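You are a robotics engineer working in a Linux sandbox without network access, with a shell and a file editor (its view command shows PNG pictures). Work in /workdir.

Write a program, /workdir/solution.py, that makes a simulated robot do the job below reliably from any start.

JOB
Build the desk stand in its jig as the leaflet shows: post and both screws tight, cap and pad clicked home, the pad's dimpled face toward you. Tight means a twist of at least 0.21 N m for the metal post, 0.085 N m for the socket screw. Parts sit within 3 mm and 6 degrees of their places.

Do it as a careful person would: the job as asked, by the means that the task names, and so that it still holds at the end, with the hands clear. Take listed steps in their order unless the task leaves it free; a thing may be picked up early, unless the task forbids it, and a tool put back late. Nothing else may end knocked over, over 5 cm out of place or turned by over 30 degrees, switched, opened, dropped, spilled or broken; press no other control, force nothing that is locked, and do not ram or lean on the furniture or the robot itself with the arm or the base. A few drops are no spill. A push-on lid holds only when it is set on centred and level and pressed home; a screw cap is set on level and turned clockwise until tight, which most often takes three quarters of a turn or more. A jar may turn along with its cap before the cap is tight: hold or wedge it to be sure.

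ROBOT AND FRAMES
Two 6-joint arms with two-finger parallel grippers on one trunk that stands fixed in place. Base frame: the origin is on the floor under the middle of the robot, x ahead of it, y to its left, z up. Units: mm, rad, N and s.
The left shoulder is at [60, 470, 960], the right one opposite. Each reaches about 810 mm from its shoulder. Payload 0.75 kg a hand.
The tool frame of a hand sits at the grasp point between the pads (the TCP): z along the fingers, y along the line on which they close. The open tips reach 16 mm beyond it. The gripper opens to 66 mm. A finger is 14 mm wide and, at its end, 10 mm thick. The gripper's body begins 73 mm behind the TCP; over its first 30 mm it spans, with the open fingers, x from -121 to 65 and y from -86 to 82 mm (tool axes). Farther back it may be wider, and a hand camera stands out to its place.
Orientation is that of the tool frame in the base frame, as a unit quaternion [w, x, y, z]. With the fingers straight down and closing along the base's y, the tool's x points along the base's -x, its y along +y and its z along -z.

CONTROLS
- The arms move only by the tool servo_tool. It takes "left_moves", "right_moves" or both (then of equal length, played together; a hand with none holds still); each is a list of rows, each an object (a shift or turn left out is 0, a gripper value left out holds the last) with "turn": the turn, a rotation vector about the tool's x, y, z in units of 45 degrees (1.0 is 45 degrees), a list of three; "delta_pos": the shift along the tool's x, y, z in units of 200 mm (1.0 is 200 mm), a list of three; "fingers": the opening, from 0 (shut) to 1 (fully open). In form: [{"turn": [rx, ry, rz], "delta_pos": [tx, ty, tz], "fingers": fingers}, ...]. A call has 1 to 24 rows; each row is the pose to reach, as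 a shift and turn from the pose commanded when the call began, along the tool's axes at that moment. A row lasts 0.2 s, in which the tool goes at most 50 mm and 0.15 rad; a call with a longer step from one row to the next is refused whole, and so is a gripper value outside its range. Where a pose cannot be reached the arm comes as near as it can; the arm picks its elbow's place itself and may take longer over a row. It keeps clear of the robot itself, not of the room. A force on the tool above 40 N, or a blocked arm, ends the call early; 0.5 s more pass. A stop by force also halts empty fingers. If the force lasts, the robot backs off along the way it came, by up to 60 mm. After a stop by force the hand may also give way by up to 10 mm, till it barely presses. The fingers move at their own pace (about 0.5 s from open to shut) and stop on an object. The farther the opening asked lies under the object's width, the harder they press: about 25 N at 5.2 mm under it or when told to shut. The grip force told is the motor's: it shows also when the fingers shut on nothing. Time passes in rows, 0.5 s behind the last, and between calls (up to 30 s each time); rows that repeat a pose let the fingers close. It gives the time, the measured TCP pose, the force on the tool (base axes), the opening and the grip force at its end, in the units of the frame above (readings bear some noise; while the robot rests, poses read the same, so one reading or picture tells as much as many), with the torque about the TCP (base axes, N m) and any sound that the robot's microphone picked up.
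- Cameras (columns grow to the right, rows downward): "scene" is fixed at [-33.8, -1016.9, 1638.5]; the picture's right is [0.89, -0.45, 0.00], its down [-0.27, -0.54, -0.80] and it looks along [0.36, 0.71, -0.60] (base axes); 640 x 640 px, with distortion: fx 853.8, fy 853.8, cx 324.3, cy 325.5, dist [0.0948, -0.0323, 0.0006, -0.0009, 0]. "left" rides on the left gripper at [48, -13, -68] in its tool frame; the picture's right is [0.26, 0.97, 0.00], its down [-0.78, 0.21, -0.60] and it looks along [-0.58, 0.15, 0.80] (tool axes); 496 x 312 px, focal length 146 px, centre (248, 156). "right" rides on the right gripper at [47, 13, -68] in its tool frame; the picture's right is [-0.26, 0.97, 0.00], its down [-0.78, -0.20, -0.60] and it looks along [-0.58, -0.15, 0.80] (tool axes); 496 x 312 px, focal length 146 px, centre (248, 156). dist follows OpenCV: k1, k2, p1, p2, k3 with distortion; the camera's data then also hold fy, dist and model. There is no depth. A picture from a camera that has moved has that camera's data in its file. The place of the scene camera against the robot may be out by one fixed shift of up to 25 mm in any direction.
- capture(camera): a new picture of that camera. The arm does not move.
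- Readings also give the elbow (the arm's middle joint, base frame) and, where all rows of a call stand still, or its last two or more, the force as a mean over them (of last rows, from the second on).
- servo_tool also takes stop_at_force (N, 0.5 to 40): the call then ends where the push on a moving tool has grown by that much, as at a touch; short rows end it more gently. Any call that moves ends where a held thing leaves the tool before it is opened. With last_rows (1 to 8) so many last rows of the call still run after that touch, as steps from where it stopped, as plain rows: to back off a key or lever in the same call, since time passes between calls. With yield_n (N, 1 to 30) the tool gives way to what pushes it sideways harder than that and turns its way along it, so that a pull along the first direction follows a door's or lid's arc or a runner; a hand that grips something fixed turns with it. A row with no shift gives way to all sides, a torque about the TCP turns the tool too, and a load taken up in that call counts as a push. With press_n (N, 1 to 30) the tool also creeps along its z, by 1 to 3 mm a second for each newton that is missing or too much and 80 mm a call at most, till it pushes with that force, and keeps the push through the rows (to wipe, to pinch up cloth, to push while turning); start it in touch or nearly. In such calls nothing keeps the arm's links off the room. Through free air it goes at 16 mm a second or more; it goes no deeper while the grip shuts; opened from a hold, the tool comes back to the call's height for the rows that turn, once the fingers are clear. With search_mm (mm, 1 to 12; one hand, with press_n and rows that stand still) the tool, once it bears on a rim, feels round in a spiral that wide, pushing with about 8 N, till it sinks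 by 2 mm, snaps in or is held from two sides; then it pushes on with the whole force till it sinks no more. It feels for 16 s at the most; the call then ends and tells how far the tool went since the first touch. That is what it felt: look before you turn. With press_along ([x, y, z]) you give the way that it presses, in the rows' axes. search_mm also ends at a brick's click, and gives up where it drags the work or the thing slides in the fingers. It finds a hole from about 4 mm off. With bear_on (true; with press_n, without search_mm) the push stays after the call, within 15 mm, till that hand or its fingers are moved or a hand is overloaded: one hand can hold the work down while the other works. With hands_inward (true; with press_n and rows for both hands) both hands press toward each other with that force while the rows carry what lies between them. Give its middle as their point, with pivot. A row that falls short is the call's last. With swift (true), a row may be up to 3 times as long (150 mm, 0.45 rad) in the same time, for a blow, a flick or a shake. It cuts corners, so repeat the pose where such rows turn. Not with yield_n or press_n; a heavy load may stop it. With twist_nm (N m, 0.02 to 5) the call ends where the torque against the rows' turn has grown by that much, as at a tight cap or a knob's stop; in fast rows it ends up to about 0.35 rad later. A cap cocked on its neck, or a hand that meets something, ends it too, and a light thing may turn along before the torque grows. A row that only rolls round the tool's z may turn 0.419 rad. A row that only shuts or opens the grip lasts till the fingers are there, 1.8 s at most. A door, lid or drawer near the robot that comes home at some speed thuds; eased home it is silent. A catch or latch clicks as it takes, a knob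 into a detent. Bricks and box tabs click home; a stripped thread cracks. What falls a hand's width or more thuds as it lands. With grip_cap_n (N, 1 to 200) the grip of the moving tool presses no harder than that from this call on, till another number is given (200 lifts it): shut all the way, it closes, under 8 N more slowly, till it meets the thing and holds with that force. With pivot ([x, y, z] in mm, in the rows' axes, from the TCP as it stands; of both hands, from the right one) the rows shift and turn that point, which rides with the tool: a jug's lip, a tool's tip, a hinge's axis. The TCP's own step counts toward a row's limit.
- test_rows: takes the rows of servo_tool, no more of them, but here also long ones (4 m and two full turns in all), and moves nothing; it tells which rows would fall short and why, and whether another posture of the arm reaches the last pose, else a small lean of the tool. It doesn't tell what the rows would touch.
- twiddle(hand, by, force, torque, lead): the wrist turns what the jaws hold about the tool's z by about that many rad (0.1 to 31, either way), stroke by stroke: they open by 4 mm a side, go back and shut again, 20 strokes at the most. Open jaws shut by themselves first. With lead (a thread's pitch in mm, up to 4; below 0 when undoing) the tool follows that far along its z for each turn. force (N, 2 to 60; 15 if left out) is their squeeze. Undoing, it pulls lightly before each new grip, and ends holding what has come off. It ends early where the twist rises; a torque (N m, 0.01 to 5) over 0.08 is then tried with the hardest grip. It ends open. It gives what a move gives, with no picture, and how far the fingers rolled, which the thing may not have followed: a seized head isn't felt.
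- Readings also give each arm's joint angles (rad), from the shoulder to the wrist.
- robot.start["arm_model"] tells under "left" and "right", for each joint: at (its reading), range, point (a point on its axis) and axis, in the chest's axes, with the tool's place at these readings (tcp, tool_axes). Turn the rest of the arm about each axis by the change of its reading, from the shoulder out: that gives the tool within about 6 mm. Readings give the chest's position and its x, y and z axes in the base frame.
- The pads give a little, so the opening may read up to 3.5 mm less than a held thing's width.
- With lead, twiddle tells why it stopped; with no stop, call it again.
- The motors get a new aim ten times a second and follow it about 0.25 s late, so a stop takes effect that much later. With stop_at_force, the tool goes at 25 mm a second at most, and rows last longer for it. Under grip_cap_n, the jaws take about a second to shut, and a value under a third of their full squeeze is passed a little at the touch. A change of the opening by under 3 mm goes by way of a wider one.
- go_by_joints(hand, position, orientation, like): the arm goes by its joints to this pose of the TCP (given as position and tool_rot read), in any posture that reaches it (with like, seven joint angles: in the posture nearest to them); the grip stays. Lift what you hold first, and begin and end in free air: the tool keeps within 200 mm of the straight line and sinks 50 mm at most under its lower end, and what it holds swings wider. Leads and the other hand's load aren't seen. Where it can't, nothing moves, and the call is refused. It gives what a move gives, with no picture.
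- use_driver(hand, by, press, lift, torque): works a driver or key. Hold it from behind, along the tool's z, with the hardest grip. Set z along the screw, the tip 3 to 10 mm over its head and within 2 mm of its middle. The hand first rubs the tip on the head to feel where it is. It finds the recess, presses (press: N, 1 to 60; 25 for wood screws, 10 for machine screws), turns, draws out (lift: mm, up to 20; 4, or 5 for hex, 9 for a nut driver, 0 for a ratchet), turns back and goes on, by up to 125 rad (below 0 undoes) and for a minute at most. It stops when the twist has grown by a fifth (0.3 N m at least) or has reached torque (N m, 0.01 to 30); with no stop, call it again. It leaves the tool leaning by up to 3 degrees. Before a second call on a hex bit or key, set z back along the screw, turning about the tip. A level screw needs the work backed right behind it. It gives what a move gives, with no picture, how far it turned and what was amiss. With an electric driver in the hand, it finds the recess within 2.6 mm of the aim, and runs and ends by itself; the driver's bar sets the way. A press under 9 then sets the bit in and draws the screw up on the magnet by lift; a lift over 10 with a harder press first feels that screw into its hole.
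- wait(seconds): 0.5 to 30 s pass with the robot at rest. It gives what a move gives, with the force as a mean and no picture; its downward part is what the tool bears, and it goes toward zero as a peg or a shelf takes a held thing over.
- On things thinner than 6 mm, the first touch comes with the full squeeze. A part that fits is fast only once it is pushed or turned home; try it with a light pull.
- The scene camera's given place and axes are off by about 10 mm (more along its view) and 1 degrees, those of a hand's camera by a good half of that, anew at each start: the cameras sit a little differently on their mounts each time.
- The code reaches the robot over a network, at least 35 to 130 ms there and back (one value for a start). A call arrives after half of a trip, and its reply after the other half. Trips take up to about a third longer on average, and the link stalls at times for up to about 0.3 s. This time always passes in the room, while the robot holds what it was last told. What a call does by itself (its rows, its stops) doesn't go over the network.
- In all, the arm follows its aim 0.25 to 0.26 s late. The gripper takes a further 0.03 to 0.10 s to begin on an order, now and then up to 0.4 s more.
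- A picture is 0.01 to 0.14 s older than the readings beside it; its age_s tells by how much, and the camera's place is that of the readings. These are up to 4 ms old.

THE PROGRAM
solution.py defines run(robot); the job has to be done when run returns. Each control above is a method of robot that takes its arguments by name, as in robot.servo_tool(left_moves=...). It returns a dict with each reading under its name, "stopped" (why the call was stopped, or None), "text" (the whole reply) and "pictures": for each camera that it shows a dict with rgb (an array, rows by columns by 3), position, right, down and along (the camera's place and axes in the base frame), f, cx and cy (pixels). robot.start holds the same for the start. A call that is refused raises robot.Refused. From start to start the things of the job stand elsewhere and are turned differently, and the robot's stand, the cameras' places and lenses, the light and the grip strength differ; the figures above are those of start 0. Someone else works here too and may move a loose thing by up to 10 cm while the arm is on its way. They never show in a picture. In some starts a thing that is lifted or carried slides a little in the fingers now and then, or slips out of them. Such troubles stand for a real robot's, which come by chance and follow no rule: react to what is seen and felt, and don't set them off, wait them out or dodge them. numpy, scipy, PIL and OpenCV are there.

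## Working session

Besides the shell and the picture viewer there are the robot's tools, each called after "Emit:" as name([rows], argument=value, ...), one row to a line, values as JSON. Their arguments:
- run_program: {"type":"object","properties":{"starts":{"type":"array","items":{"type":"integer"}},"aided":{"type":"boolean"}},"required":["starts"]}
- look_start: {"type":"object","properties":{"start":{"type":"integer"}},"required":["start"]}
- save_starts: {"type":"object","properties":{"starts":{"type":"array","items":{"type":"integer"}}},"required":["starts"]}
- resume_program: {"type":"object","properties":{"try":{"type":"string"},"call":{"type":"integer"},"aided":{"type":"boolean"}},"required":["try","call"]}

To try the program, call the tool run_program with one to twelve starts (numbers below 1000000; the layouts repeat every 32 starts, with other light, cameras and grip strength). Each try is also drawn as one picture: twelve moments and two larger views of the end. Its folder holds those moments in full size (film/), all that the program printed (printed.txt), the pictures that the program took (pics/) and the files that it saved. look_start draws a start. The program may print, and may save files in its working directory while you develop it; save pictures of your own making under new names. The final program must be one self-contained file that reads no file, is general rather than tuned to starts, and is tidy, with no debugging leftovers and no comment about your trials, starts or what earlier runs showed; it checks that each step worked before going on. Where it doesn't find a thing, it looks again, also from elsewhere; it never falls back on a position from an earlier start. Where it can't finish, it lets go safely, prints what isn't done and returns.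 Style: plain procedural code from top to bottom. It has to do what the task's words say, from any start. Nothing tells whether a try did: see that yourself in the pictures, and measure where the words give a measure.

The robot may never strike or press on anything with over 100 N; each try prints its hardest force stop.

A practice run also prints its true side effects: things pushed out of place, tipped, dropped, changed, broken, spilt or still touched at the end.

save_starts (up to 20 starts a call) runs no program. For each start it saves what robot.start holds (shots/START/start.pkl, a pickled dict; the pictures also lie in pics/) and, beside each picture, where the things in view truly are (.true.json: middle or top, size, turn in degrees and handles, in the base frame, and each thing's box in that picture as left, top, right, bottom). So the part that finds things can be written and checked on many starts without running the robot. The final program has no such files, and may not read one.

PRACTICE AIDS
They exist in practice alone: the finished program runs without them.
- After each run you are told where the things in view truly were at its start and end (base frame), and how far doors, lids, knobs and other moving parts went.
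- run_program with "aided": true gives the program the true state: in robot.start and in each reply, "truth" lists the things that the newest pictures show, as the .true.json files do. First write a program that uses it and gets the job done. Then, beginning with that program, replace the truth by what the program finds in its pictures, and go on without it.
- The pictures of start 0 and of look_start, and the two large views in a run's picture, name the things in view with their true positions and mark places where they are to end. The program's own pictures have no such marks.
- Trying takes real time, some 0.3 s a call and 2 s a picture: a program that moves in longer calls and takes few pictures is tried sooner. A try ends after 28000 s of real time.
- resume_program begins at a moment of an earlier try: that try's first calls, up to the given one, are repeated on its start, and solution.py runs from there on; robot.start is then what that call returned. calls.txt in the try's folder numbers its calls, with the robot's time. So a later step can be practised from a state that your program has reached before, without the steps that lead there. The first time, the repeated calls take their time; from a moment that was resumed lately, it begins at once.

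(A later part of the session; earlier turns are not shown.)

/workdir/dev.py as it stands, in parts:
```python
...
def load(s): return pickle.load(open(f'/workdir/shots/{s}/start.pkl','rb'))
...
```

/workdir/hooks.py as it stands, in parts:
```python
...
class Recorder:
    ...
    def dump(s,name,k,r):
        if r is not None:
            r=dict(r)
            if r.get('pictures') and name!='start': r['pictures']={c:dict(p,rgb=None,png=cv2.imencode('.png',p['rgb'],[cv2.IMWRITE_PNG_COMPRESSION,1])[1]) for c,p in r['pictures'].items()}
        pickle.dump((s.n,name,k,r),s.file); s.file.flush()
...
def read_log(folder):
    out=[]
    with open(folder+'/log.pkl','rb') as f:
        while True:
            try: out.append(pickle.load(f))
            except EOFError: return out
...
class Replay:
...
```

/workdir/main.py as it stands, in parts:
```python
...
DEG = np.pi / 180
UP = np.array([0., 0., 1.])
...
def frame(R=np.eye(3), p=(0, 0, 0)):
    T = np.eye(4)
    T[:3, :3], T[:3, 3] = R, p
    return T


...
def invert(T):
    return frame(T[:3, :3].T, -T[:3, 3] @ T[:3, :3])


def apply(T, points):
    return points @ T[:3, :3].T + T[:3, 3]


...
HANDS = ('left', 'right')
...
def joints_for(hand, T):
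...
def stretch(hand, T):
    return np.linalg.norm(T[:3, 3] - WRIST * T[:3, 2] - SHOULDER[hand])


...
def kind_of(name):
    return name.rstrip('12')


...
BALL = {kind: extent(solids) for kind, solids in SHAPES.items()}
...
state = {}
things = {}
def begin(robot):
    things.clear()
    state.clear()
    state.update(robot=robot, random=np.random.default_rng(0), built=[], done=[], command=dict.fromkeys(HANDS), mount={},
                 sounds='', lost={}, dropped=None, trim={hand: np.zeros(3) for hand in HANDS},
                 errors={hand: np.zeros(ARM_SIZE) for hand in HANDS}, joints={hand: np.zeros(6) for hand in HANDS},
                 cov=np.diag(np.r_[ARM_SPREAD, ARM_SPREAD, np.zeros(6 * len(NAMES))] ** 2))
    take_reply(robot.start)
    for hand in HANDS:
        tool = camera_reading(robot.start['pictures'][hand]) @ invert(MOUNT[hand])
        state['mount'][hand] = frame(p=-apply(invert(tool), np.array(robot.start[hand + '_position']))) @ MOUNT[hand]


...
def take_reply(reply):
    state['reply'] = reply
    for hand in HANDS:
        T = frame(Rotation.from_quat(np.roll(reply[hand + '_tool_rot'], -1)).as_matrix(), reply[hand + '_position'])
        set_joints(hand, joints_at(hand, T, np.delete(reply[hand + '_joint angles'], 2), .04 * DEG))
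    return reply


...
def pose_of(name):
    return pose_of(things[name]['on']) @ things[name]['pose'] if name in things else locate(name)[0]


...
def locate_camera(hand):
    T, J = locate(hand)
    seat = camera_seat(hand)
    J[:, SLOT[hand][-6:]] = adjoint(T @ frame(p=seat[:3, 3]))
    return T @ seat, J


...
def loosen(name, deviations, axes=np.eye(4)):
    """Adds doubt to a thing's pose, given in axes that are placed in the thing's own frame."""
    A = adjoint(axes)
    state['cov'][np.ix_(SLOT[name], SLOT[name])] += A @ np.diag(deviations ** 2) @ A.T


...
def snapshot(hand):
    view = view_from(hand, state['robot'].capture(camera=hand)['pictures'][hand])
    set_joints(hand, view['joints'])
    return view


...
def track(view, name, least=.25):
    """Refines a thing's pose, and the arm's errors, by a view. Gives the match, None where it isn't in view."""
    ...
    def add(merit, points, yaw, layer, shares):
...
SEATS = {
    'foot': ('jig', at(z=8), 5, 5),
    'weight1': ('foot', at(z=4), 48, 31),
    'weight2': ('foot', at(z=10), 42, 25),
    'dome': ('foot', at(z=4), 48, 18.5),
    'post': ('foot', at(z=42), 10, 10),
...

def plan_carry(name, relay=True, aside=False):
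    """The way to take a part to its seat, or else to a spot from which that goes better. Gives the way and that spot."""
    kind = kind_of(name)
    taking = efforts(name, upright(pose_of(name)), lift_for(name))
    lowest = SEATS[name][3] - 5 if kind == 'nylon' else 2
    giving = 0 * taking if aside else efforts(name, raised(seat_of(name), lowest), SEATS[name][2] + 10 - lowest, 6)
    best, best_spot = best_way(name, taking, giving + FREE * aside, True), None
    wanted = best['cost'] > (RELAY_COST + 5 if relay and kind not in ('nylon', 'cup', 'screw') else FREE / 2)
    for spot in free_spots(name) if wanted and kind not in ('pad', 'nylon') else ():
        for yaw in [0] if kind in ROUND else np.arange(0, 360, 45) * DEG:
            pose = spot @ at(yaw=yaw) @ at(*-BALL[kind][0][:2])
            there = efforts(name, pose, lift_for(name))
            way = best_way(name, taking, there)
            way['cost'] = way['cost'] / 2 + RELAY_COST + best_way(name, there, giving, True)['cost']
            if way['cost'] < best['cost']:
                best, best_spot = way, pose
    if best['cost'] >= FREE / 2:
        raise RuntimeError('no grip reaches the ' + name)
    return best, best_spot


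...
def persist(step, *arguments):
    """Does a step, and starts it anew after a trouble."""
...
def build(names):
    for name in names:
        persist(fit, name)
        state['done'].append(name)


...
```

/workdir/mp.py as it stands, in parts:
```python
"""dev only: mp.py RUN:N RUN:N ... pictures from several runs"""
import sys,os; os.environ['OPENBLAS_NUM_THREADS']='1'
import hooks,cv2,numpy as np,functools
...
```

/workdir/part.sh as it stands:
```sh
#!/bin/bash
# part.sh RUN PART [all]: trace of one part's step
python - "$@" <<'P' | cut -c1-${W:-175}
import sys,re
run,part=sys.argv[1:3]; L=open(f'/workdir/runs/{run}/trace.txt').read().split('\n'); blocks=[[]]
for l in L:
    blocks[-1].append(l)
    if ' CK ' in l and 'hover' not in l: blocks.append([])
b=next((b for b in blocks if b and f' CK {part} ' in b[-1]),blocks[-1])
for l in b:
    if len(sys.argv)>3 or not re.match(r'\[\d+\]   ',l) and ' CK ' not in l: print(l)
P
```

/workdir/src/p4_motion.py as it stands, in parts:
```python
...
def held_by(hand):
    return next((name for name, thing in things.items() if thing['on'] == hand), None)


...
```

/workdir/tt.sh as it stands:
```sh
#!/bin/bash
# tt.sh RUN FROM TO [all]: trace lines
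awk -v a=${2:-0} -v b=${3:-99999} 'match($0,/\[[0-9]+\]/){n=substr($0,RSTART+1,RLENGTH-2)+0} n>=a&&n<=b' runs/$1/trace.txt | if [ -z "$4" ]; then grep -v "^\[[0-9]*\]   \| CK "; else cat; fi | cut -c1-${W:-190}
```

View /workdir/v/a.png

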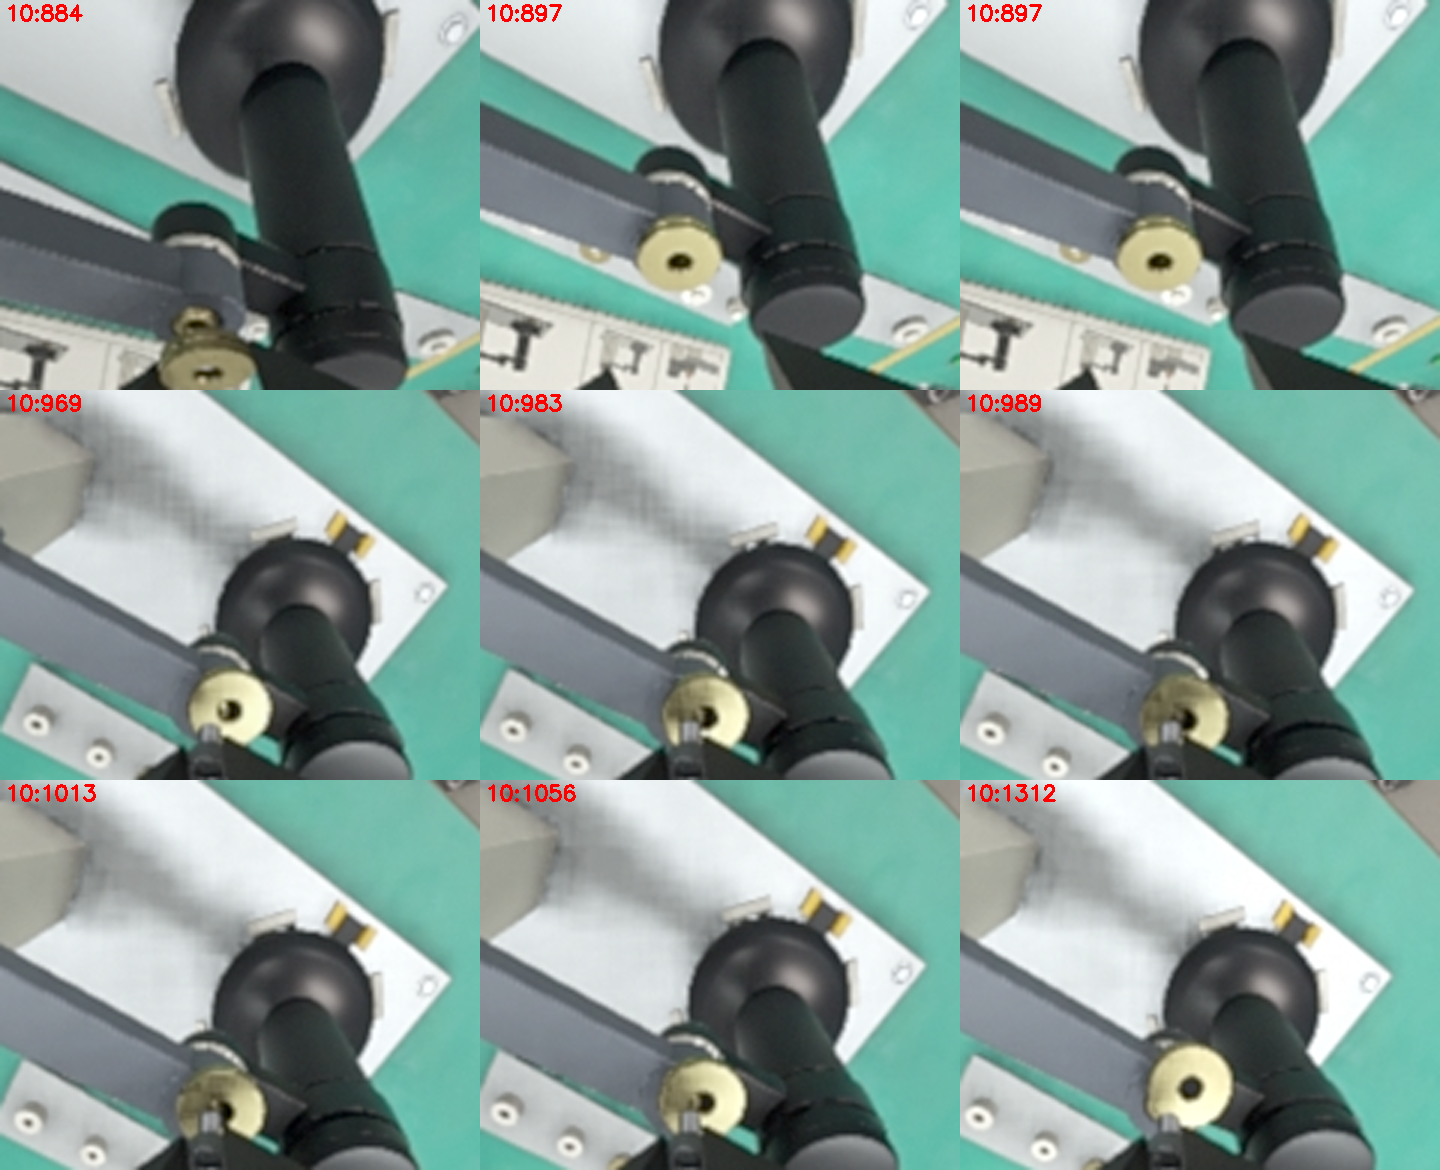

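```bash
cd /workdir; ls runs/039_start10/film runs/039_start9/film | head -40; python -c "
from PIL import Image; import glob
for f in sorted(glob.glob('runs/039_start10/film/*png'))[:2]: print(f,Image.open(f).size)"
```

```text
runs/039_start10/film:
00_0s.png
01_47s.png
02_95s.png
03_169s.png
04_275s.png
05_432s.png
06_698s.png
07_859s.png
08_1057s.png
09_1302s.png
10_1602s.png
11_1942s.png

runs/039_start9/film:
00_0s.png
01_35s.png
02_117s.png
03_220s.png
04_342s.png
05_469s.png
06_714s.png
07_978s.png
08_1204s.png
09_1407s.png
10_1731s.png
11_2018s.png
runs/039_start10/film/00_0s.png (640, 400)
runs/039_start10/film/01_47s.png (640, 400)
```

View /workdir/runs/039_start9/film.png

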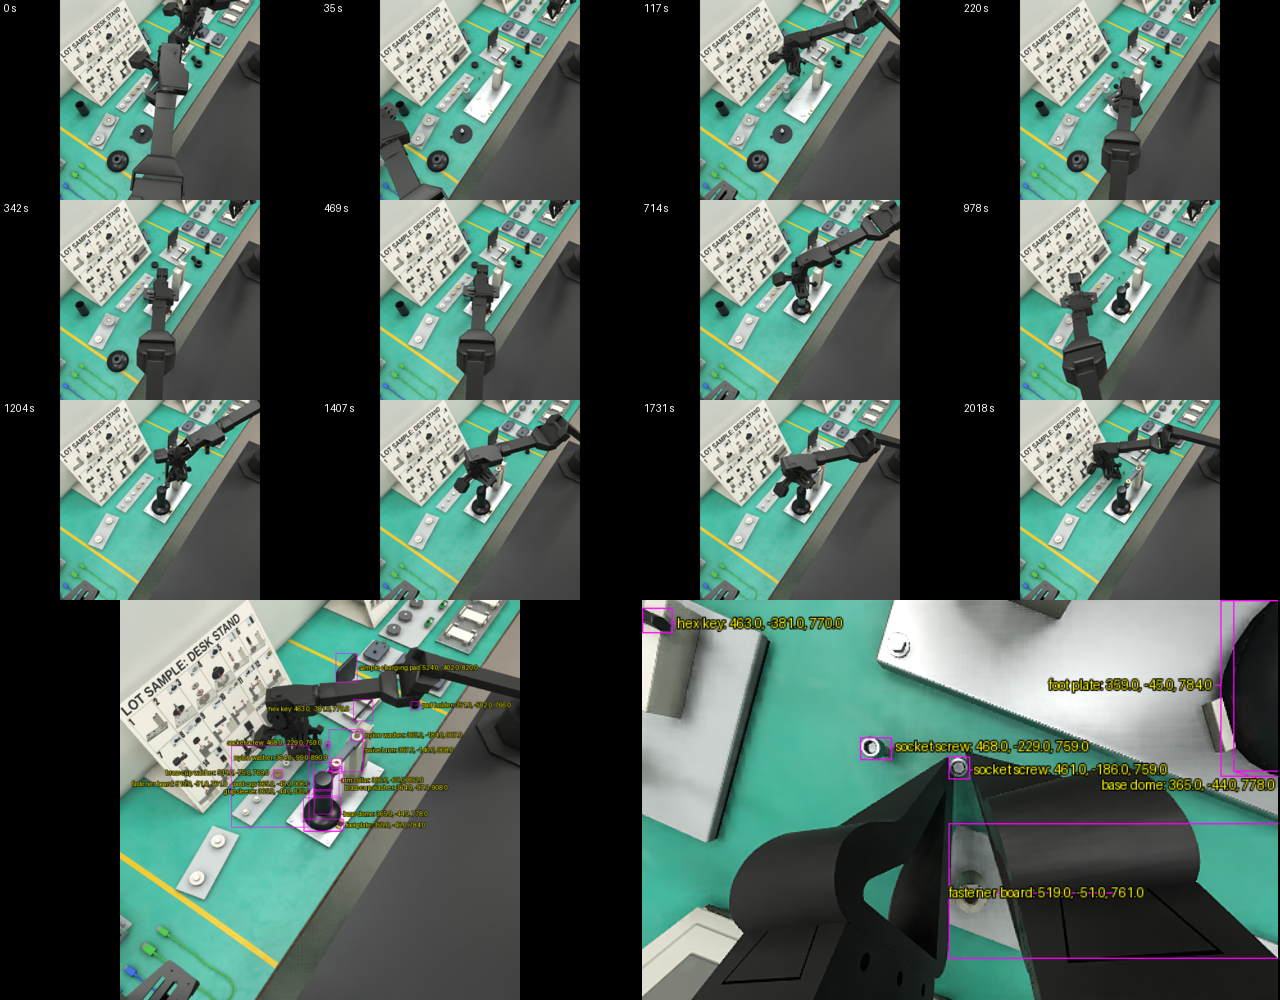

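```bash
cd /workdir; W=170 ./part.sh 039_start4 screw2 all | head -50; echo ==== 2; W=170 ./part.sh 039_start2 nylon2 all | head -22
```

```text
[1305] PLAN screw2 right cost 8.2 tilt 42 w 9.6 
[1307]   look r screw2:0.35
[1308]   look r screw2:0.35
[1310]   look r screw2:0.42
[1310] approach screw2 True 0.42 est[534  55 753] err(169.4 148.8 -146.1) tilt 0
[1312]   look r board:0.23 screw2:0.50
[1318]   settle 2 (0.4 -0.1 0.6) trim (-0.9 1.5 2.4) stretch 574
[1321]   look r board:0.05 screw2:0.29 in(16.9 0.5 25.5) lean(1.1 -1.0) 
[1321] pick screw2    gap 9.3 est[533  53 770] err(168.1 146.9 -128.9) tilt 0
[1322] order servo_tool RuntimeError('the screw2 slipped out') None
[1322] !! Trouble: the screw2 slipped out
[1323]   look r board:0.01 screw2:0.12
[1327]   look r board:0.00 screw2:0.22
[1328]   look r board:0.00 screw2:0.26
[1330]   look r board:0.00 screw2:0.22
[1330] approach screw2 False 0.22 est[ 366 -181  924] err(1.0 -87.2 25.4) tilt 0
[1332]   look r board:0.00 screw2:0.23
[1333]   look r board:0.00 screw2:0.20
[1335]   look r board:0.00 screw2:0.17
[1335] approach screw2 False 0.17 est[ 364 -181  923] err(-0.6 -86.6 23.9) tilt 0
[1345]   look r board:0.00 dome:0.20 screw2:0.26
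[1346]   look r board:0.00 screw2:0.25
[1348]   look r board:0.00 screw2:0.24
[1348] approach screw2 False 0.24 est[ 465 -224  750] err(100.1 -129.6 -149.0) tilt 0
[1350] order servo_tool RuntimeError('an arm was stopped') None
[1350] !! Trouble: an arm was stopped
[1354] PLAN screw2 right cost 3.8 tilt 12 w 9.6 
[1355] order servo_tool RuntimeError('an arm was stopped') None
[1355] !! Trouble: an arm was stopped
[1355] !! ENOUGH troubles

==== 2
[749] PLAN nylon2 left cost 4.0 tilt 24 w 24 
[751]   look l nylon2:0.63
[753]   look l nylon2:0.48
[753] approach nylon2 True 0.48 est[507 101 766] err(-2.7 6.7 -0.0) tilt 0
[755]   look l nylon2:0.45
[767]   settle 4 (0.1 -0.2 0.5) trim (-0.5 0.5 0.4) stretch 498
[770]   look l nylon2:0.48 in(3.3 0.1 13.5) lean(-1.2 -0.1) 
[770] pick nylon2    gap 22.1 est[508 101 791] err(-1.7 5.2 2.5) tilt 12
[771] order servo_tool RuntimeError('the nylon2 slipped out') None
[771] !! Trouble: the nylon2 slipped out
[772]   look l nylon2:0.38
[777]   look r nylon2:0.32
[778]   look r nylon2:0.34
[780]   look r nylon2:0.36
[780] approach nylon2 False 0.36 est[361 -89 922] err(42.9 -96.6 163.7) tilt 0
[782]   look r nylon2:0.40
[784]   look r nylon2:0.35
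[784] approach nylon2 False 0.35 est[361 -84 907] err(43.3 -92.0 148.9) tilt 0
```

```bash
cd /workdir; W=170 ./part.sh 039_start11 pad all | head -36; echo ==== 7; W=170 ./part.sh 039_start7 foot all | head -60
```

```text
[1540] PLAN pad right cost 5.3 tilt 12 w 8 
[1542]   look r pad:0.41
[1544]   look r pad:0.43
[1544] approach pad True 0.43 est[ 640 -432  759] err(2.3 -1.9 -0.5) tilt 0 yaw -92/-92
[1546]   look r holder:0.00 pad:0.39
[1552]   settle 2 (-0.5 -0.4 -0.2) trim (-0.8 0.7 0.8) stretch 585
[1555]   look r pad:0.53 in(16.7 -0.2 86.0) lean(-0.4 0.0) 
[1555] pick pad    gap 7.6 est[ 641 -432  803] err(3.3 -1.1 -1.5) tilt 1 yaw -91/-92
[1557]   look r pad:0.43 in(15.5 -0.5 86.1) lean(0.5 -2.5) (3.4 2.6 44.8)
[1559]   look r sleeve:0.21 pad:0.42 in(15.7 -0.5 86.3) lean(0.2 -1.6) (3.1 -1.3 30.6)
[1559] bring pad   (3.1 -1.3 30.6) gap 7.6 est[ 419 -222  950] err(3.9 1.9 -1.9) tilt 1 yaw -90/-91
[1559] CK pad_hover 2322 3820
[1565]   settle 2 (0.7 -0.3 -0.1) trim (-0.9 0.6 -0.2) stretch 489
[1566]   look r pad:0.47 in(15.7 -0.4 86.4) lean(0.2 -1.6) (2.5 -0.7 23.8)
[1569]   settle 1 (0.2 -0.2 0.9) trim (-1.0 0.8 -0.7) stretch 488
[1570]   look r pad:0.47 in(15.7 -0.4 86.5) lean(0.2 -1.6) (1.6 -0.9 23.9)
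[1576]   settle 2 (0.3 0.1 -0.5) trim (-1.2 0.4 -0.4) stretch 488
[1577]   look r pad:0.47 in(15.7 -0.4 86.6) lean(-0.0 -1.6) (1.9 -0.4 22.9)
[1577] (3.1 -1.3 30.6) lined (1.9 -0.4 22.9)
s4:3.1 s3:1.3 [1582]   look r pad:0.45 in(15.7 -0.3 86.6) lean(0.4 -1.0) (2.6 -1.8 17.8)
[1585]   settle 1 (0.1 0.1 -0.6) trim (-1.2 0.3 -0.1) stretch 485
[1586]   look r pad:0.46 in(15.8 -0.3 86.8) lean(-0.2 -1.6) (1.7 -0.2 21.1)
[1589]   settle 1 (-0.1 0.4 0.7) trim (-1.2 0.1 -0.4) stretch 485
[1590]   look r pad:0.47 in(15.8 -0.3 86.9) lean(-0.4 -1.6) (1.3 -0.6 22.1)
[1596]   settle 2 (0.3 0.1 0.2) trim (-1.3 0.3 -0.5) stretch 484
[1597]   look r pad:0.46 in(15.8 -0.4 87.0) lean(-0.5 -1.7) (1.5 -0.2 22.2)
[1597] (2.6 -1.8 17.8) lined (1.5 -0.2 22.2)
s4:3.5 s3:0.8 [1602]   look r pad:0.47 in(15.8 -0.4 87.0) lean(0.0 -1.2) (2.0 -1.1 17.3)
[1602] enter pad True  (2.0 -1.1 17.3) gap 7.6 est[ 416 -221  937] err(4.1 1.9 -3.0) tilt 1 yaw -90/-90
[1605] glide (3.4 1.6 17.4)
s4:-0.1 s4:10.5 s4:1.7 s4:4.7 s4:2.3 [1616] go_by_joints  snap F [-6.0, -4.1, 3.9] gap 7.6 (3.0 3.1 -2.0)
s4:1.3 [1617] press_home pad True  (3.5 3.2 -3.4) gap 7.6 est[ 418 -216  916] err(1.7 2.7 -2.5) tilt 0 yaw -90/-90
[1620]   look r pad:0.27
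[1620] let_go pad False 0.27 lie(0.1 0.5 0.1 -1.3 -1.4 -0.5)  est[ 415 -220  920] err(-0.1 -1.8 0.9) tilt 0 yaw -90/-90
[1620] !! Trouble: the pad is not on its seat
[1621]   look r pad:0.28
==== 7
[77] PLAN foot left cost 2.4 tilt 18 w 15.6 
[80]   look l foot:0.03
[81]   look l foot:0.59
[83]   look l foot:0.50
[83] approach foot True 0.50 est[399 156 750] err(-2.4 1.8 -0.1) tilt 0 yaw -76/-64
[85]   look l jig:0.13 foot:0.46
[91]   settle 2 (0.5 0.1 0.2) trim (-1.4 0.4 -0.4) stretch 400
[94]   look l foot:0.46 in(10.7 -0.1 32.9) lean(1.1 -0.7) 
[94] pick foot    gap 14.8 est[398 156 775] err(-2.9 2.0 -0.2) tilt 0 yaw -77/-64
[96]   look l foot:0.52 in(10.6 -0.1 33.2) lean(0.4 -0.1) (-3.7 -1.7 28.0)
[98]   look l foot:0.48 in(10.5 -0.1 33.3) lean(0.0 -0.1) (-1.5 -1.2 13.3)
[98] bring foot   (-1.5 -1.2 13.3) gap 14.8 est[410 -45 771] err(-3.1 -0.4 1.2) tilt 1 yaw -90/-74
[98] CK foot_hover 178 966
[104]   settle 2 (-1.4 0.2 -0.8) trim (-0.5 -0.7 3.1) stretch 557
[105]   look l foot:0.50 in(10.6 -0.1 33.3) lean(0.3 -0.4) (-2.6 -2.0 8.5)
[111]   settle 2 (-0.4 -0.4 0.5) trim (-0.7 -0.9 2.5) stretch 557
[112]   look l foot:0.49 in(10.5 -0.1 33.3) lean(0.1 0.0) (-1.3 -2.7 9.5)
[121]   settle 3 (-0.0 -1.7 1.3) trim (0.5 -1.1 3.9) stretch 557
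[122]   look l foot:0.50 in(10.5 -0.1 33.3) lean(0.4 -0.4) (-0.6 -2.9 10.8)
[122] (-1.5 -1.2 13.3) lined (-0.6 -2.9 10.8)
s6:6.2 s5:0.0 [127] (-0.4 -0.7 4.6) wiggle 4.2: 1.2 (-1.1 -1.6 3.4)
s2:0.0 [130] (-1.1 -1.6 3.4) wiggle 7.0: 1.7 (-0.8 -2.5 1.7)
[131] SLID 0.46>0.52 foot:0.48 in(9.5 -0.3 33.5) lean(1.3 0.4) (-1.4 -4.7 2.2) est[410 -48 760] err(-2.8 0.1 0.1) tilt 1 yaw -86/-65
[137]   settle 2 (0.8 -1.8 2.3) trim (-0.5 -0.9 3.0) stretch 558
[138]   look l foot:0.51 in(9.5 -0.2 33.6) lean(0.2 -0.3) (-0.3 -3.6 9.5)
[147]   settle 3 (0.5 -0.8 2.1) trim (-0.2 -1.2 2.7) stretch 559
[148]   look l foot:0.51 in(9.5 -0.2 33.6) lean(0.2 -0.3) (-0.2 -3.0 11.2)
[157]   settle 3 (-0.3 -0.6 -0.1) trim (-0.4 -0.7 2.2) stretch 559
[158]   look l foot:0.50 in(9.5 -0.2 33.6) lean(0.1 -0.1) (-0.7 -2.6 9.2)
[158] (-1.4 -4.7 2.2) lined (-0.7 -2.6 9.2)
s6:3.7 s4:0.4 [163] (0.1 -1.5 5.1) wiggle 4.2: 5.0 (1.3 0.1 0.1)
[163] enter foot True  (1.3 0.1 0.1) gap 14.4 est[412 -44 758] err(-2.2 1.2 1.0) tilt 2 yaw -90/-69
s5:0.2 s2:0.1 [167] lower foot True  (1.5 -0.2 -0.1) gap 14.4 est[413 -44 758] err(-1.9 1.0 -0.3) tilt 2 yaw -90/-69
[170]   look l foot:0.52
[170] let_go foot True 0.52 lie(0.3 -0.1 0.0 -1.0 0.6 0.8)  est[411 -44 758] err(-3.5 1.7 -0.1) tilt 0 yaw -89/-68
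[170] CK foot 271 1073
```

```bash
cd /workdir; cp -r src src_039; cp main.py m039.py; cat dbg.py | head -50; cat > rec.py <<'E'
"""dev only: rec.py RUN: replays a run with its own code (module in argv[2]) and stores the filter events"""
import sys,os,pickle,importlib,time,resource; os.environ['OPENBLAS_NUM_THREADS']='1'
import hooks,cv2; cv2.setNumThreads(1)
run=sys.argv[1]; M=importlib.import_module(sys.argv[2]); R=hooks.Replay('runs/'+run); EV=[]; depth=[0]
def rec(fn):
    g=getattr(M,fn)
    def f(*a,**k):
        if not depth[0]: EV.append((fn,() if fn=='take_reply' else pickle.loads(pickle.dumps(a)),k,R.i,list(M.state.get('built',[]))))
        depth[0]+=1
        try: return g(*a,**k)
        finally: depth[0]-=1
    setattr(M,fn,f)
for fn in 'take_reply look look_at_load is_seated may_have_shifted loosen put hand_over pin lose snapshot'.split(): rec(fn)
def mark(fn):
    g=getattr(M,fn)
    def f(*a,**k):
        EV.append(('>'+fn,a,k,R.i,None))
        r=g(*a,**k); EV.append(('<'+fn,a,r if fn!='plan_carry' else r,R.i,None)); return r
    setattr(M,fn,f)
for fn in 'fit pick bring line_up work_down let_go tighten approach set_down find_again'.split(): mark(fn)
s,t,k=pickle.load(open(f'runs/{run}/ck_find_all.pkl','rb')); M.state.update(s); M.things.update(t); M.state['robot']=R; R.i=[l[0] for l in R.log].index(k); R.n=k
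t0=time.process_time()
try: M.persist(M.clear_jig); M.build(M.SEATS)
except BaseException as e: print(run,repr(e)[:80],R.n,R.log[-1][0])
pickle.dump(EV,open(f'runs/{run}/events.pkl','wb')); print(run,len(EV),'cpu %.0f'%(time.process_time()-t0),'rss',resource.getrusage(0).ru_maxrss//1000)
E
(for s in 0 1 2 4 6; do python rec.py 039_start$s m039; done > /tmp/r1.txt 2>&1 &  for s in 7 9 10 11; do python rec.py 039_start$s m039; done > /tmp/r2.txt 2>&1; wait); cat /tmp/r1.txt /tmp/r2.txt | grep -v Trouble
```

```text
import numpy as np, cv2, pickle, copy, time
import main as M
from main import *
from dev import sheet, truth, load
np.set_printoptions(suppress=True,precision=2,linewidth=170)
OFF={'foot plate':('foot',(0,6,-26)),'base dome':('dome',(0,0,-16.5)),'grip sleeve':('sleeve',(0,0,-40)),'metal post':('post',(0,0,-55.5)),'arm collar':('collar',(-20.5,0,-15.25)),'swivel arm':('arm',(-44.5,0,-16)),'pad holder':('holder',(-17,0,-16)),'post cap':('cap',(0,0,-7.5)),'sample charging pad':('pad',(0,0,-61.5)),'steel weight':('weight',(0,0,-3)),'nylon washer':('nylon',(0,0,-1)),'brass cup washer':('cup',(0,0,-2.75)),'socket screw':('screw',(0,0,-9))}
def true_poses(T):
    out=[]
    for t in T:
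        if t['name'] in OFF:
            k,o=OFF[t['name']]; P=at(*t['centre'],t['yaw']*DEG)@at(*o); P[2,3]=t['foot_top_z'][0]; out.append((k,P,t['tilt']))
    return out
def overlay(view,names=None,S=3,crop=None,extra=()):
    im=cv2.resize((255*(view['rgb']/255)**.7).astype(np.uint8),None,fx=S,fy=S,interpolation=cv2.INTER_CUBIC)
    cam=locate_camera(view['hand'])[0]
    for n,T in [(n,pose_of(n)) for n in (names or list(things)) if n in things]+list(extra):
        P=visible_edges(view,cam,n,T)[0]
        for u in (project(view,apply(invert(cam)@T,P))+.5)*S-.5: cv2.circle(im,(int(u[0]*8),int(u[1]*8)),7,(255,0,0),-1,cv2.LINE_AA,3)
    c,_=cv2.findContours((~view['free']).astype(np.uint8),cv2.RETR_LIST,cv2.CHAIN_APPROX_NONE)
    for k in c: cv2.polylines(im,[k*S+S//2],True,(0,80,255),1)
    return im if crop is None else im[crop[1]*S:crop[3]*S,crop[0]*S:crop[2]*S]
class Fake:
    def __init__(s,start): s.start=start
039_start0 1383 cpu 81 rss 219
039_start1 Diverged(1361) 1361 1361
039_start1 1398 cpu 156 rss 533
039_start2 ZeroDivisionError('float division by zero') 792 792
039_start2 774 cpu 53 rss 215
039_start4 Diverged(1355) 1355 1355
039_start4 1336 cpu 76 rss 248
039_start6 Diverged(901) 901 901
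039_start6 843 cpu 57 rss 466
039_start7 ZeroDivisionError('float division by zero') 843 843
039_start7 735 cpu 45 rss 213
039_start9 RuntimeError('gave up') 1459 1459
039_start9 1179 cpu 94 rss 213
039_start10 RuntimeError('gave up') 1400 1400
039_start10 1228 cpu 101 rss 509
039_start11 Diverged(1779) 1779 1779
039_start11 1681 cpu 97 rss 267
```

```bash
cd /workdir; cat > play.py <<'E'
"""dev only: open-loop replay of a run's filter events with the present code; prints held-to-seat errors"""
import sys,os,pickle,time; os.environ['OPENBLAS_NUM_THREADS']='1'
import hooks,cv2,numpy as np,main as M,dbg; cv2.setNumThreads(1)
from main import *
OFF={k:np.array(o) for k,o in dbg.OFF.values()}; NAME={k:n for n,(k,o) in dbg.OFF.items()}
def err(name,truth):
    k=kind_of(name)
    if k not in OFF or name not in things: return None
    e=apply(pose_of(name),-OFF[k]); c=[e-np.array(t['centre']) for t in truth or [] if t['name']==NAME[k]]
    c=[x for x in c if np.linalg.norm(x)<16]
    return min(c,key=np.linalg.norm) if c else None
def play(run,on,stop=None,first=None):
    R=hooks.Replay('runs/'+run); EV=pickle.load(open(f'runs/{run}/events.pkl','rb'))
    s,t,k=pickle.load(open(f'runs/{run}/ck_{first or "find_all"}.pkl','rb')); state.clear(); things.clear(); state.update(s); things.update(t); state['robot']=R
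    if hasattr(M,'upgrade'): M.upgrade()
    for fn,a,kw,i,built in EV:
        if R.log[i][0]<k or (R.log[i][0]==k and fn in('look','is_seated','take_reply') and first and 0): continue
        R.i=i; R.n=R.log[i][0]
        if stop and R.n>stop: break
        if fn[0] in '<>': on(fn,a,kw,R); continue
        state['built']=built
        try:
            if fn=='take_reply':
                if 'left_position' in R.log[i][3]: take_reply(R.log[i][3])
            else:
                if on('?'+fn,a,kw,R) is False: continue
                r=getattr(M,fn)(*a,**kw); on(fn,a,r,R)
        except hooks.Diverged: break
def rel(name,R):
    hand=things[name]['on']; base=SEATS[name][0]
    if kind_of(name)=='screw' : base='cup'+name[-1]
    if base=='foot' and name=='post': base='dome'
    if base=='post' and name!='sleeve': base='sleeve'
    if name=='cup1': base='collar'
    if name=='cup2': base='arm'
    a,b=err(name,R.truth),err(base,R.truth)
    if a is None or b is None: return None
    d=a-b; s=pose_of(name)[:3,3]+BALL[kind_of(name)][0][2]*UP-locate_camera(hand)[0][:3,3]; s/=np.linalg.norm(s)
    h=s*[1,1,0]/np.hypot(*s[:2]); r=np.cross(h,UP)
    return np.r_[np.arccos(-s[2])/DEG,d@s,d@np.cross(r,s),d@r,d@h,d[2]]
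if __name__=='__main__':
    rows=[]
    for run in sys.argv[2:]:
        seen=set()
        def on(fn,a,r,R):
            if fn=='<line_up' and a[0] in things and things[a[0]]['on'] in HANDS:
                x=rel(a[0],R)
                if x is not None: rows.append((run,R.n,a[0],a[0] not in seen,x)); seen.add(a[0])
        play(run,on)
    pickle.dump(rows,open(sys.argv[1],'wb'))
E
cat > pl.sh <<'E'
#!/bin/bash
# pl.sh TAG [script]
python ${2:-play.py} /tmp/$1_a.pkl 039_start0 039_start2 039_start4 039_start7 039_start9 & python ${2:-play.py} /tmp/$1_b.pkl 039_start1 039_start6 039_start10 039_start11; wait
python plshow.py $1
E
cat > plshow.py <<'E'
import sys,pickle,numpy as np
np.set_printoptions(suppress=True,precision=1,linewidth=170,floatmode='fixed',sign=' ')
rows=[r for x in 'ab' for r in pickle.load(open(f'/tmp/{sys.argv[1]}_{x}.pkl','rb'))]
print('part n | theta sight up right horiz z  (mean | sd | worst lateral) first pecks; later pecks rms lateral')
for k in dict.fromkeys(r[2].rstrip('12') for r in rows):
    X=np.array([r[4] for r in rows if r[2].rstrip('12')==k and r[3]]); Y=np.array([r[4] for r in rows if r[2].rstrip('12')==k and not r[3]]).reshape(-1,6)
    print('%-7s%2d'%(k,len(X)),X.mean(0),X[:,1:].std(0),'%.1f'%np.hypot(X[:,3],X[:,4]).max(),len(Y),'%.1f'%np.sqrt((Y[:,3:5]**2).sum(1).mean()) if len(Y) else '')
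    if k in sys.argv[2:]:
        for r in rows:
            if r[2].rstrip('12')==k and r[3]: print('    ',r[0][9:],r[1],r[2],r[4])
E
chmod +x pl.sh; time ./pl.sh base; python plshow.py base cup nylon screw | grep "^    "
```

```text
part n | theta sight up right horiz z  (mean | sd | worst lateral) first pecks; later pecks rms lateral
weight 18 [ 42.2   0.4   0.6   0.0   0.7   0.1] [ 0.9  0.5  0.7  0.9  0.6] 3.3 3 3.4
dome    9 [34.5 -0.6  0.7 -0.1  0.5  1.0] [ 1.5  0.6  0.9  1.1  1.0] 3.7 4 0.8
post    9 [43.5  1.5 -0.5 -0.3  0.7 -1.4] [ 0.5  0.7  0.3  0.5  0.5] 1.8 0 
sleeve  9 [41.6  2.7  0.2  0.1  2.0 -1.9] [ 0.4  0.6  0.3  0.4  0.5] 2.4 0 
collar  9 [27.7 -0.9  0.3  0.0 -0.1  1.0] [ 1.2  0.5  0.7  0.5  1.2] 1.5 0 
cap     9 [31.0 -1.0  1.0 -0.3  0.3  1.4] [ 0.8  0.8  0.7  0.4  1.0] 1.6 0 
nylon  12 [62.2 -0.8  0.4  0.2 -0.5  0.7] [ 1.5  0.6  0.7  1.4  0.9] 2.8 6 2.2
arm     8 [35.7 -0.2 -0.4 -0.1 -0.1  0.0] [ 1.2  0.9  0.7  1.0  1.2] 2.1 1 0.5
cup    10 [46.5  0.8  0.6 -0.3  0.8 -0.1] [ 1.0  0.6  0.4  0.5  1.2] 1.6 1 1.8
holder  3 [23.1  0.7 -0.1 -0.1  0.1 -0.7] [ 0.8  0.5  0.6  0.6  0.8] 0.9 0 
screw   5 [20.1 -0.3  0.3 -0.0  0.2  0.3] [ 1.1  0.6  1.0  0.9  0.9] 1.8 21 2.7
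pad     2 [31.5  4.5 -0.6  1.3  1.9 -3.9] [ 1.0  0.3  0.8  1.4  0.4] 3.9 1 4.7
     0 680 nylon1 [65.7 -1.2 -0.5  1.3 -1.3  0.0]
     0 801 nylon2 [64.9  0.2 -0.6 -1.2 -0.0 -0.6]
     4 880 nylon1 [59.5 -2.7  1.3  0.2 -1.6  2.5]
     4 991 nylon2 [ 63.3   0.5   1.1   0.9   0.9   0.7]
     9 655 nylon1 [62.8 -1.8  0.9  0.4 -1.2  1.7]
     9 817 nylon2 [56.7  2.4  1.2 -0.6  2.6 -0.3]
     1 734 nylon1 [52.6 -2.0  0.1  1.0 -1.5  1.3]
     1 897 nylon2 [61.0  0.6  0.2 -0.4  0.7 -0.1]
     10 765 nylon1 [65.7 -1.5  0.5  0.2 -1.2  1.0]
     10 943 nylon2 [ 79.1   0.3   0.4   0.8   0.4   0.3]
     11 629 nylon1 [61.2 -3.2  0.1 -0.4 -2.8  1.7]
     11 873 nylon2 [53.8 -0.8  0.3  0.6 -0.5  0.7]
     0 749 cup1 [57.7  0.4  0.4 -0.6  0.6  0.1]
     0 1183 cup2 [ 8.5  2.5 -0.2 -0.5  0.1 -2.5]
     2 739 cup1 [44.3  0.7  0.0 -0.1  0.5 -0.5]
     4 955 cup1 [49.2 -1.1  1.9  0.2  0.4  2.1]
     4 1294 cup2 [ 42.8   0.4   1.3   0.2   1.2   0.6]
     9 784 cup1 [48.8  1.3  1.0 -0.3  1.6 -0.1]
     1 842 cup1 [54.9  0.7  0.7 -0.9  1.0  0.2]
     10 888 cup1 [60.3  1.0  1.1 -0.8  1.4  0.4]
     11 817 cup1 [53.0 -0.3  0.3 -0.8 -0.1  0.5]
     11 1278 cup2 [45.9  2.1 -0.2  0.1  1.4 -1.6]
     0 1243 screw2 [ 26.5   0.2   1.0   0.8   1.0   0.3]
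     4 1040 screw1 [ 6.0  0.2  1.0  0.2  1.0 -0.1]
     1 937 screw1 [27.7 -1.8 -0.7  1.1 -1.4  1.3]
     10 980 screw1 [33.3  1.3 -0.1 -1.5  0.6 -1.1]
     11 1331 screw2 [ 6.8 -1.3  0.2 -0.7  0.0  1.3]
real	4m14.889s
user	8m13.202s
sys	0m4.098s
```

```bash
cd /workdir; cat > t16.py <<'E'
from play import *
import copy
ims=[]
def on(fn,a,r,R):
    if fn=='?look_at_load' and kind_of(held_by(a[0]) or '')=='nylon' and (len(a)==1):
        hand=a[0]; name=held_by(hand); keep=copy.deepcopy(({k:v for k,v in state.items() if k!='robot'},things)); i=R.i
        view=snapshot(hand); T0=things[name]['pose'].copy(); best=None
        base=copy.deepcopy(({k:v for k,v in state.items() if k!='robot'},things))
        for rep in range(3):
            things.update(copy.deepcopy(base[1])); state['cov']=base[0]['cov'].copy(); state['errors']=copy.deepcopy(base[0]['errors'])
            loosen(name,np.array([1,.3,1,9*DEG,9*DEG,1*DEG]),invert(T0)@frame(p=apply(T0,UP)))
            f=track(view,name,.1)
            if f and (best is None or f['support']>best[0]): best=f['support'],things[name]['pose'].copy(),pose_of(name)
        things[name]['pose']=best[1]
        n=best[2][:3,2]; H=pose_of(hand); y=H[:3,1]; x=np.cross(y,UP); x/=np.linalg.norm(x)
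        t=[t['tilt'] for t in R.truth if t['name']=='nylon washer' and np.linalg.norm(np.array(t['centre'])-best[2][:3,3])<12]
        print(R.folder[-7:],R.n,name,'sup %.2f'%best[0],'about x %.0f about y %.0f'%(np.arcsin(n@y)/DEG,np.arcsin(n@x)/DEG),'true',t,'in',best[1][:3,3],'was',T0[:3,3])
        state.update(keep[0]); things.clear(); things.update(keep[1]); R.i=i
for s,stop in [(a.split(':')[0],int(a.split(':')[1])) for a in sys.argv[1:]]: play('039_start'+s,on,stop,'cap')
E
python t16.py 0:800 1:890 2:771 4:990 > /tmp/a.txt 2>&1 & python t16.py 6:692 9:815 10:940 11:870 > /tmp/b.txt 2>&1; wait; cat /tmp/a.txt /tmp/b.txt
```

```text
_start0 655 nylon1 sup 0.46 about x 7 about y 1 true [6] in [ 4.9  -0.17 13.42] was [ 5.8  -0.01 13.68]
_start0 657 nylon1 sup 0.57 about x 5 about y 2 true [5] in [ 5.   -0.12 13.25] was [ 5.   -0.09 13.37]
_start0 782 nylon2 sup 0.63 about x -7 about y -1 true [8] in [ 6.8   0.17 14.16] was [ 7.23  0.   14.06]
_start0 784 nylon2 sup 0.57 about x -7 about y -1 true [4] in [ 7.05  0.24 13.78] was [ 7.02  0.16 13.7 ]
_start1 712 nylon1 sup 0.49 about x 8 about y -0 true [7] in [ 3.05 -0.15 13.78] was [ 4.56 -0.   14.62]
_start1 714 nylon1 sup 0.57 about x 5 about y 3 true [6] in [ 3.27 -0.06 13.22] was [ 3.2   0.01 13.24]
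_start1 866 nylon2 sup 0.54 about x 5 about y 1 true [10] in [ 3.63  0.08 13.53] was [ 5.19  0.01 14.17]
_start1 868 nylon2 sup 0.54 about x 8 about y -2 true [10] in [ 3.48 -0.11 13.33] was [ 3.69  0.07 13.57]
_start2 620 nylon1 sup 0.45 about x -6 about y -1 true [9] in [ 0.78  0.21 10.37] was [ 1.91 -0.01 11.5 ]
_start2 622 nylon1 sup 0.53 about x -8 about y -3 true [10] in [ 1.    0.3  10.34] was [1.06 0.06 9.96]
_start2 770 nylon2 sup 0.49 about x -8 about y -1 true [12] in [ 3.35  0.18 13.62] was [ 4.13 -0.01 14.17]
_start4 855 nylon1 sup 0.34 about x 7 about y 1 true [7] in [ 3.79 -0.18 14.21] was [ 4.63 -0.01 14.4 ]
_start4 857 nylon1 sup 0.53 about x 6 about y 4 true [7] in [ 3.57 -0.26 14.59] was [ 3.87 -0.12 14.17]
_start4 980 nylon2 sup 0.50 about x -2 about y 2 true [1] in [ 5.75  0.12 13.48] was [ 5.9  -0.01 13.38]
_start4 982 nylon2 sup 0.46 about x 1 about y -1 true [2] in [ 5.79  0.08 13.09] was [ 5.95  0.07 13.13]
_start6 691 nylon1 sup 0.36 about x 14 about y 16 true [121] in [-1.64 -0.27 10.64] was [ 3.47 -0.01 13.52]
_start9 627 nylon1 sup 0.63 about x 9 about y 0 true [9] in [ 4.2  -0.4  14.35] was [ 5.47 -0.02 14.31]
_start9 629 nylon1 sup 0.67 about x 8 about y 2 true [10] in [ 4.3  -0.31 14.28] was [ 4.21 -0.02 13.58]
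_start9 806 nylon2 sup 0.57 about x -6 about y -1 true [6] in [ 3.21  0.05 12.7 ] was [ 2.86  0.01 12.82]
_start9 808 nylon2 sup 0.51 about x -7 about y -2 true [4] in [ 3.33  0.09 12.69] was [ 2.99  0.04 12.9 ]
start10 734 nylon1 sup 0.49 about x 6 about y 1 true [7] in [ 4.57 -0.02 13.37] was [ 5.21  0.   14.  ]
start10 736 nylon1 sup 0.61 about x 7 about y 1 true [6] in [ 4.64 -0.12 13.56] was [ 4.54 -0.   13.42]
start10 770 nylon1 sup 0.54 about x 7 about y 1 true [3] in [ 4.65 -0.21 13.27] was [ 4.73 -0.17 13.21]
start10 915 nylon2 sup 0.47 about x -12 about y -1 true [13] in [ 5.31  0.2  13.5 ] was [ 6.2  -0.01 13.94]
start10 917 nylon2 sup 0.48 about x -12 about y 1 true [11] in [ 5.14  0.28 14.  ] was [ 5.16  0.03 13.52]
start11 611 nylon1 sup 0.55 about x 4 about y -0 true [6] in [ 3.91 -0.37 13.72] was [ 5.67  0.   13.47]
start11 613 nylon1 sup 0.49 about x 4 about y 5 true [6] in [ 4.35 -0.25 13.34] was [ 4.2  -0.25 13.34]
start11 636 nylon1 sup 0.33 about x 9 about y 12 true [4] in [ 4.97 -0.41 13.49] was [ 4.3  -0.32 13.28]
start11 657 nylon1 sup 0.52 about x 4 about y 3 true [3] in [ 4.28 -0.53 13.11] was [ 4.33 -0.42 13.13]
start11 675 nylon1 sup 0.51 about x 5 about y 3 true [3] in [ 4.28 -0.62 13.16] was [ 4.33 -0.54 13.06]
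start11 854 nylon2 sup 0.49 about x 16 about y -1 true [19] in [ 3.35 -0.28 12.69] was [ 4.15  0.01 13.51]
start11 856 nylon2 sup 0.38 about x 14 about y 0 true [16] in [ 4.19 -0.43 11.26] was [ 4.07 -0.26 11.52]
```

```bash
cd /workdir; W=200 ./tt.sh 039_start9 1420 1460 all | tail -n 16; python - <<'E'
import hooks,numpy as np,main as M
from main import *
np.set_printoptions(suppress=True,precision=2,linewidth=170)
for n,name,k,r in hooks.read_log('runs/039_start9'):
    if 1434<=n<=1439:
        if name=='go_by_joints':
            T=frame(Rotation.from_quat(np.roll(k['orientation'],-1)).as_matrix(),k['position']); print(n,name,np.array(k['position']),joints_for('right',T),stretch('right',T),r.get('refused'))
        elif 'right_position' in r: print(n,name,r['right_position'],r['right_joint angles'],r['right_force'])
E
W=170 ./part.sh 039_start4 dome | head -30; C="(120,0,380,200)" S=2 python mp.py 4:1307 1310 1312 1321 1323 1348
```

```text
s4:1.7 [1427] SLID 0.47>0.52 screw1:0.51 in(-3.3 -0.8 25.8) lean(-4.8 -1.6) (2.0 3.8 6.3) est[368 -93 910] err(-99.7 135.8 160.0) tilt 0
[1427] enter screw1 False  (2.0 3.8 6.3) gap 8.4 est[368 -93 910] err(-99.7 135.8 160.0) tilt 0
[1427] !! Trouble: the screw1 did not go home
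[1429]   look r board:0.22 screw1:0.50 in(-2.6 -0.8 24.0) lean(0.4 -0.0) 
[1436]   settle 2 (-6.0 -4.6 2.4) trim (5.0 5.0 0.9) stretch 607
s4:4.0 [1439] order go_by_joints Refused('it found no way there; nothing moved') None
[1439] !! Trouble: it found no way there; nothing moved
[1441]   look r board:0.21 screw1:0.49 in(-2.8 -0.8 23.9) lean(-1.0 -0.8) 
[1448]   settle 2 (-7.7 -5.0 -1.7) trim (5.0 5.0 3.6) stretch 607
[1449] order go_by_joints Refused('it found no way there; nothing moved') None
[1449] !! Trouble: it found no way there; nothing moved
[1451]   look r board:0.20 screw1:0.49 in(-2.7 -0.8 23.6) lean(-0.6 -0.6) 
[1458]   settle 2 (-6.0 -4.1 -1.2) trim (5.0 5.0 2.5) stretch 606
[1459] order go_by_joints Refused('it found no way there; nothing moved') None
[1459] !! Trouble: it found no way there; nothing moved
[1459] !! ENOUGH troubles
1434 go_by_joints [ 475.76 -176.11  817.78] [ 0.57  1.18  0.48  0.13  1.96 -0.06] 599.8110537001721 None
1435 go_by_joints [ 472.07 -181.01  783.99] [ 0.55  1.24  0.48  0.16  1.93 -0.09] 599.7790289422196 None
1436 wait [469.2, -182.7, 780.5] [0.555, 1.227, 0.0, 0.522, 0.154, 1.911, -0.093] [1.0, 0.7, 1.8]
1437 go_by_joints [ 467.44 -183.79  770.9 ] [ 0.55  1.25  0.51  0.15  1.91 -0.09] 598.2414789706729 None
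1438 wait [466.5, -184.3, 776.4] [0.553, 1.211, 0.0, 0.569, 0.154, 1.885, -0.098] [-6.2, -3.8, 12.6]
1439 go_by_joints [ 460.69 -187.92  755.23] [ 0.55  1.26  0.56  0.15  1.88 -0.1 ] 595.8578126595697 it found no way there; nothing moved
[310] PLAN dome left cost 1.6 tilt 12 w 39 
[314] approach dome True 0.47 est[293 307 750] err(-5.5 2.6 0.0) tilt 0
[328] pick dome    gap 37.8 est[295 305 776] err(-4.8 2.1 1.5) tilt 0
[334] bring dome   (-2.9 -0.2 22.4) gap 37.8 est[360 -42 784] err(-3.2 2.7 3.6) tilt 3
[355] (-2.9 -0.2 22.4) lined (-0.9 -0.7 21.3)
s6:6.8 [357] enter dome True  (-0.2 1.0 14.5) gap 37.8 est[362 -41 776] err(-1.8 2.9 3.6) tilt 3
[360] glide (-0.3 0.5 8.1)
s6:4.8 s5:1.8 [365]   look l dome:0.47 in(7.0 -0.0 40.9) lean(-0.5 2.2) (-0.2 0.4 2.2)
[365] lower dome False  (-0.2 0.4 2.2) gap 37.8 est[362 -42 763] err(-2.9 2.1 1.4) tilt 1
[371] bring dome   (-2.1 0.5 22.0) gap 37.8 est[360 -42 783] err(-3.6 2.5 4.1) tilt 3
[392] (-2.1 0.5 22.0) lined (-1.7 0.1 19.7)
s6:2.0 s3:4.1 [396] enter dome True  (-0.4 1.2 13.6) gap 37.8 est[362 -41 775] err(-2.1 2.9 4.7) tilt 4
[399] glide (0.3 -0.9 11.9)
s6:6.2 s6:3.2 s4:0.7 [406]   look l dome:0.54 in(5.0 0.0 41.0) lean(-0.4 1.9) (-0.5 -0.4 2.3)
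[406] lower dome False  (-0.5 -0.4 2.3) gap 37.8 est[362 -43 763] err(-2.3 2.1 1.5) tilt 1
[406] !! Trouble: the dome did not go home
s4:3.2 s3:0.5 [422]   look l dome:0.57
[422] set_down dome    est[293 307 750] err(-4.7 2.6 0.0) tilt 0
[422] PLAN dome left cost 1.6 tilt 12 w 39 
[426] approach dome True 0.48 est[293 307 750] err(-4.7 2.7 0.0) tilt 0
[434] pick dome    gap 38.0 est[295 304 776] err(-4.2 2.1 1.3) tilt 0
[440] bring dome   (-1.7 1.9 22.1) gap 38.0 est[361 -41 783] err(-3.4 2.3 5.3) tilt 4
[464] (-1.7 1.9 22.1) lined (-1.0 -0.9 22.1)
s6:5.0 s4:3.9 [468] enter dome True  (-0.4 1.6 13.2) gap 38.0 est[362 -41 774] err(-2.2 2.9 6.4) tilt 5
[471] glide (-0.6 0.9 7.4)
s6:2.7 s3:0.2 [476] (-0.3 1.3 4.5) wiggle 4.2: 2.9 (0.4 1.7 1.6)
s3:0.1 [479]   look l dome:0.46 in(7.8 0.1 41.9) lean(-0.4 1.9) (-0.0 -0.0 2.0)
[479] lower dome False  (-0.0 -0.0 2.0) gap 38.0 est[362 -43 763] err(-2.8 2.1 1.2) tilt 0
[485] bring dome   (-1.0 -0.6 23.2) gap 38.0 est[362 -43 784] err(-3.4 2.7 3.4) tilt 3
[503] (-1.0 -0.6 23.2) lined (-0.8 -0.6 22.1)
```

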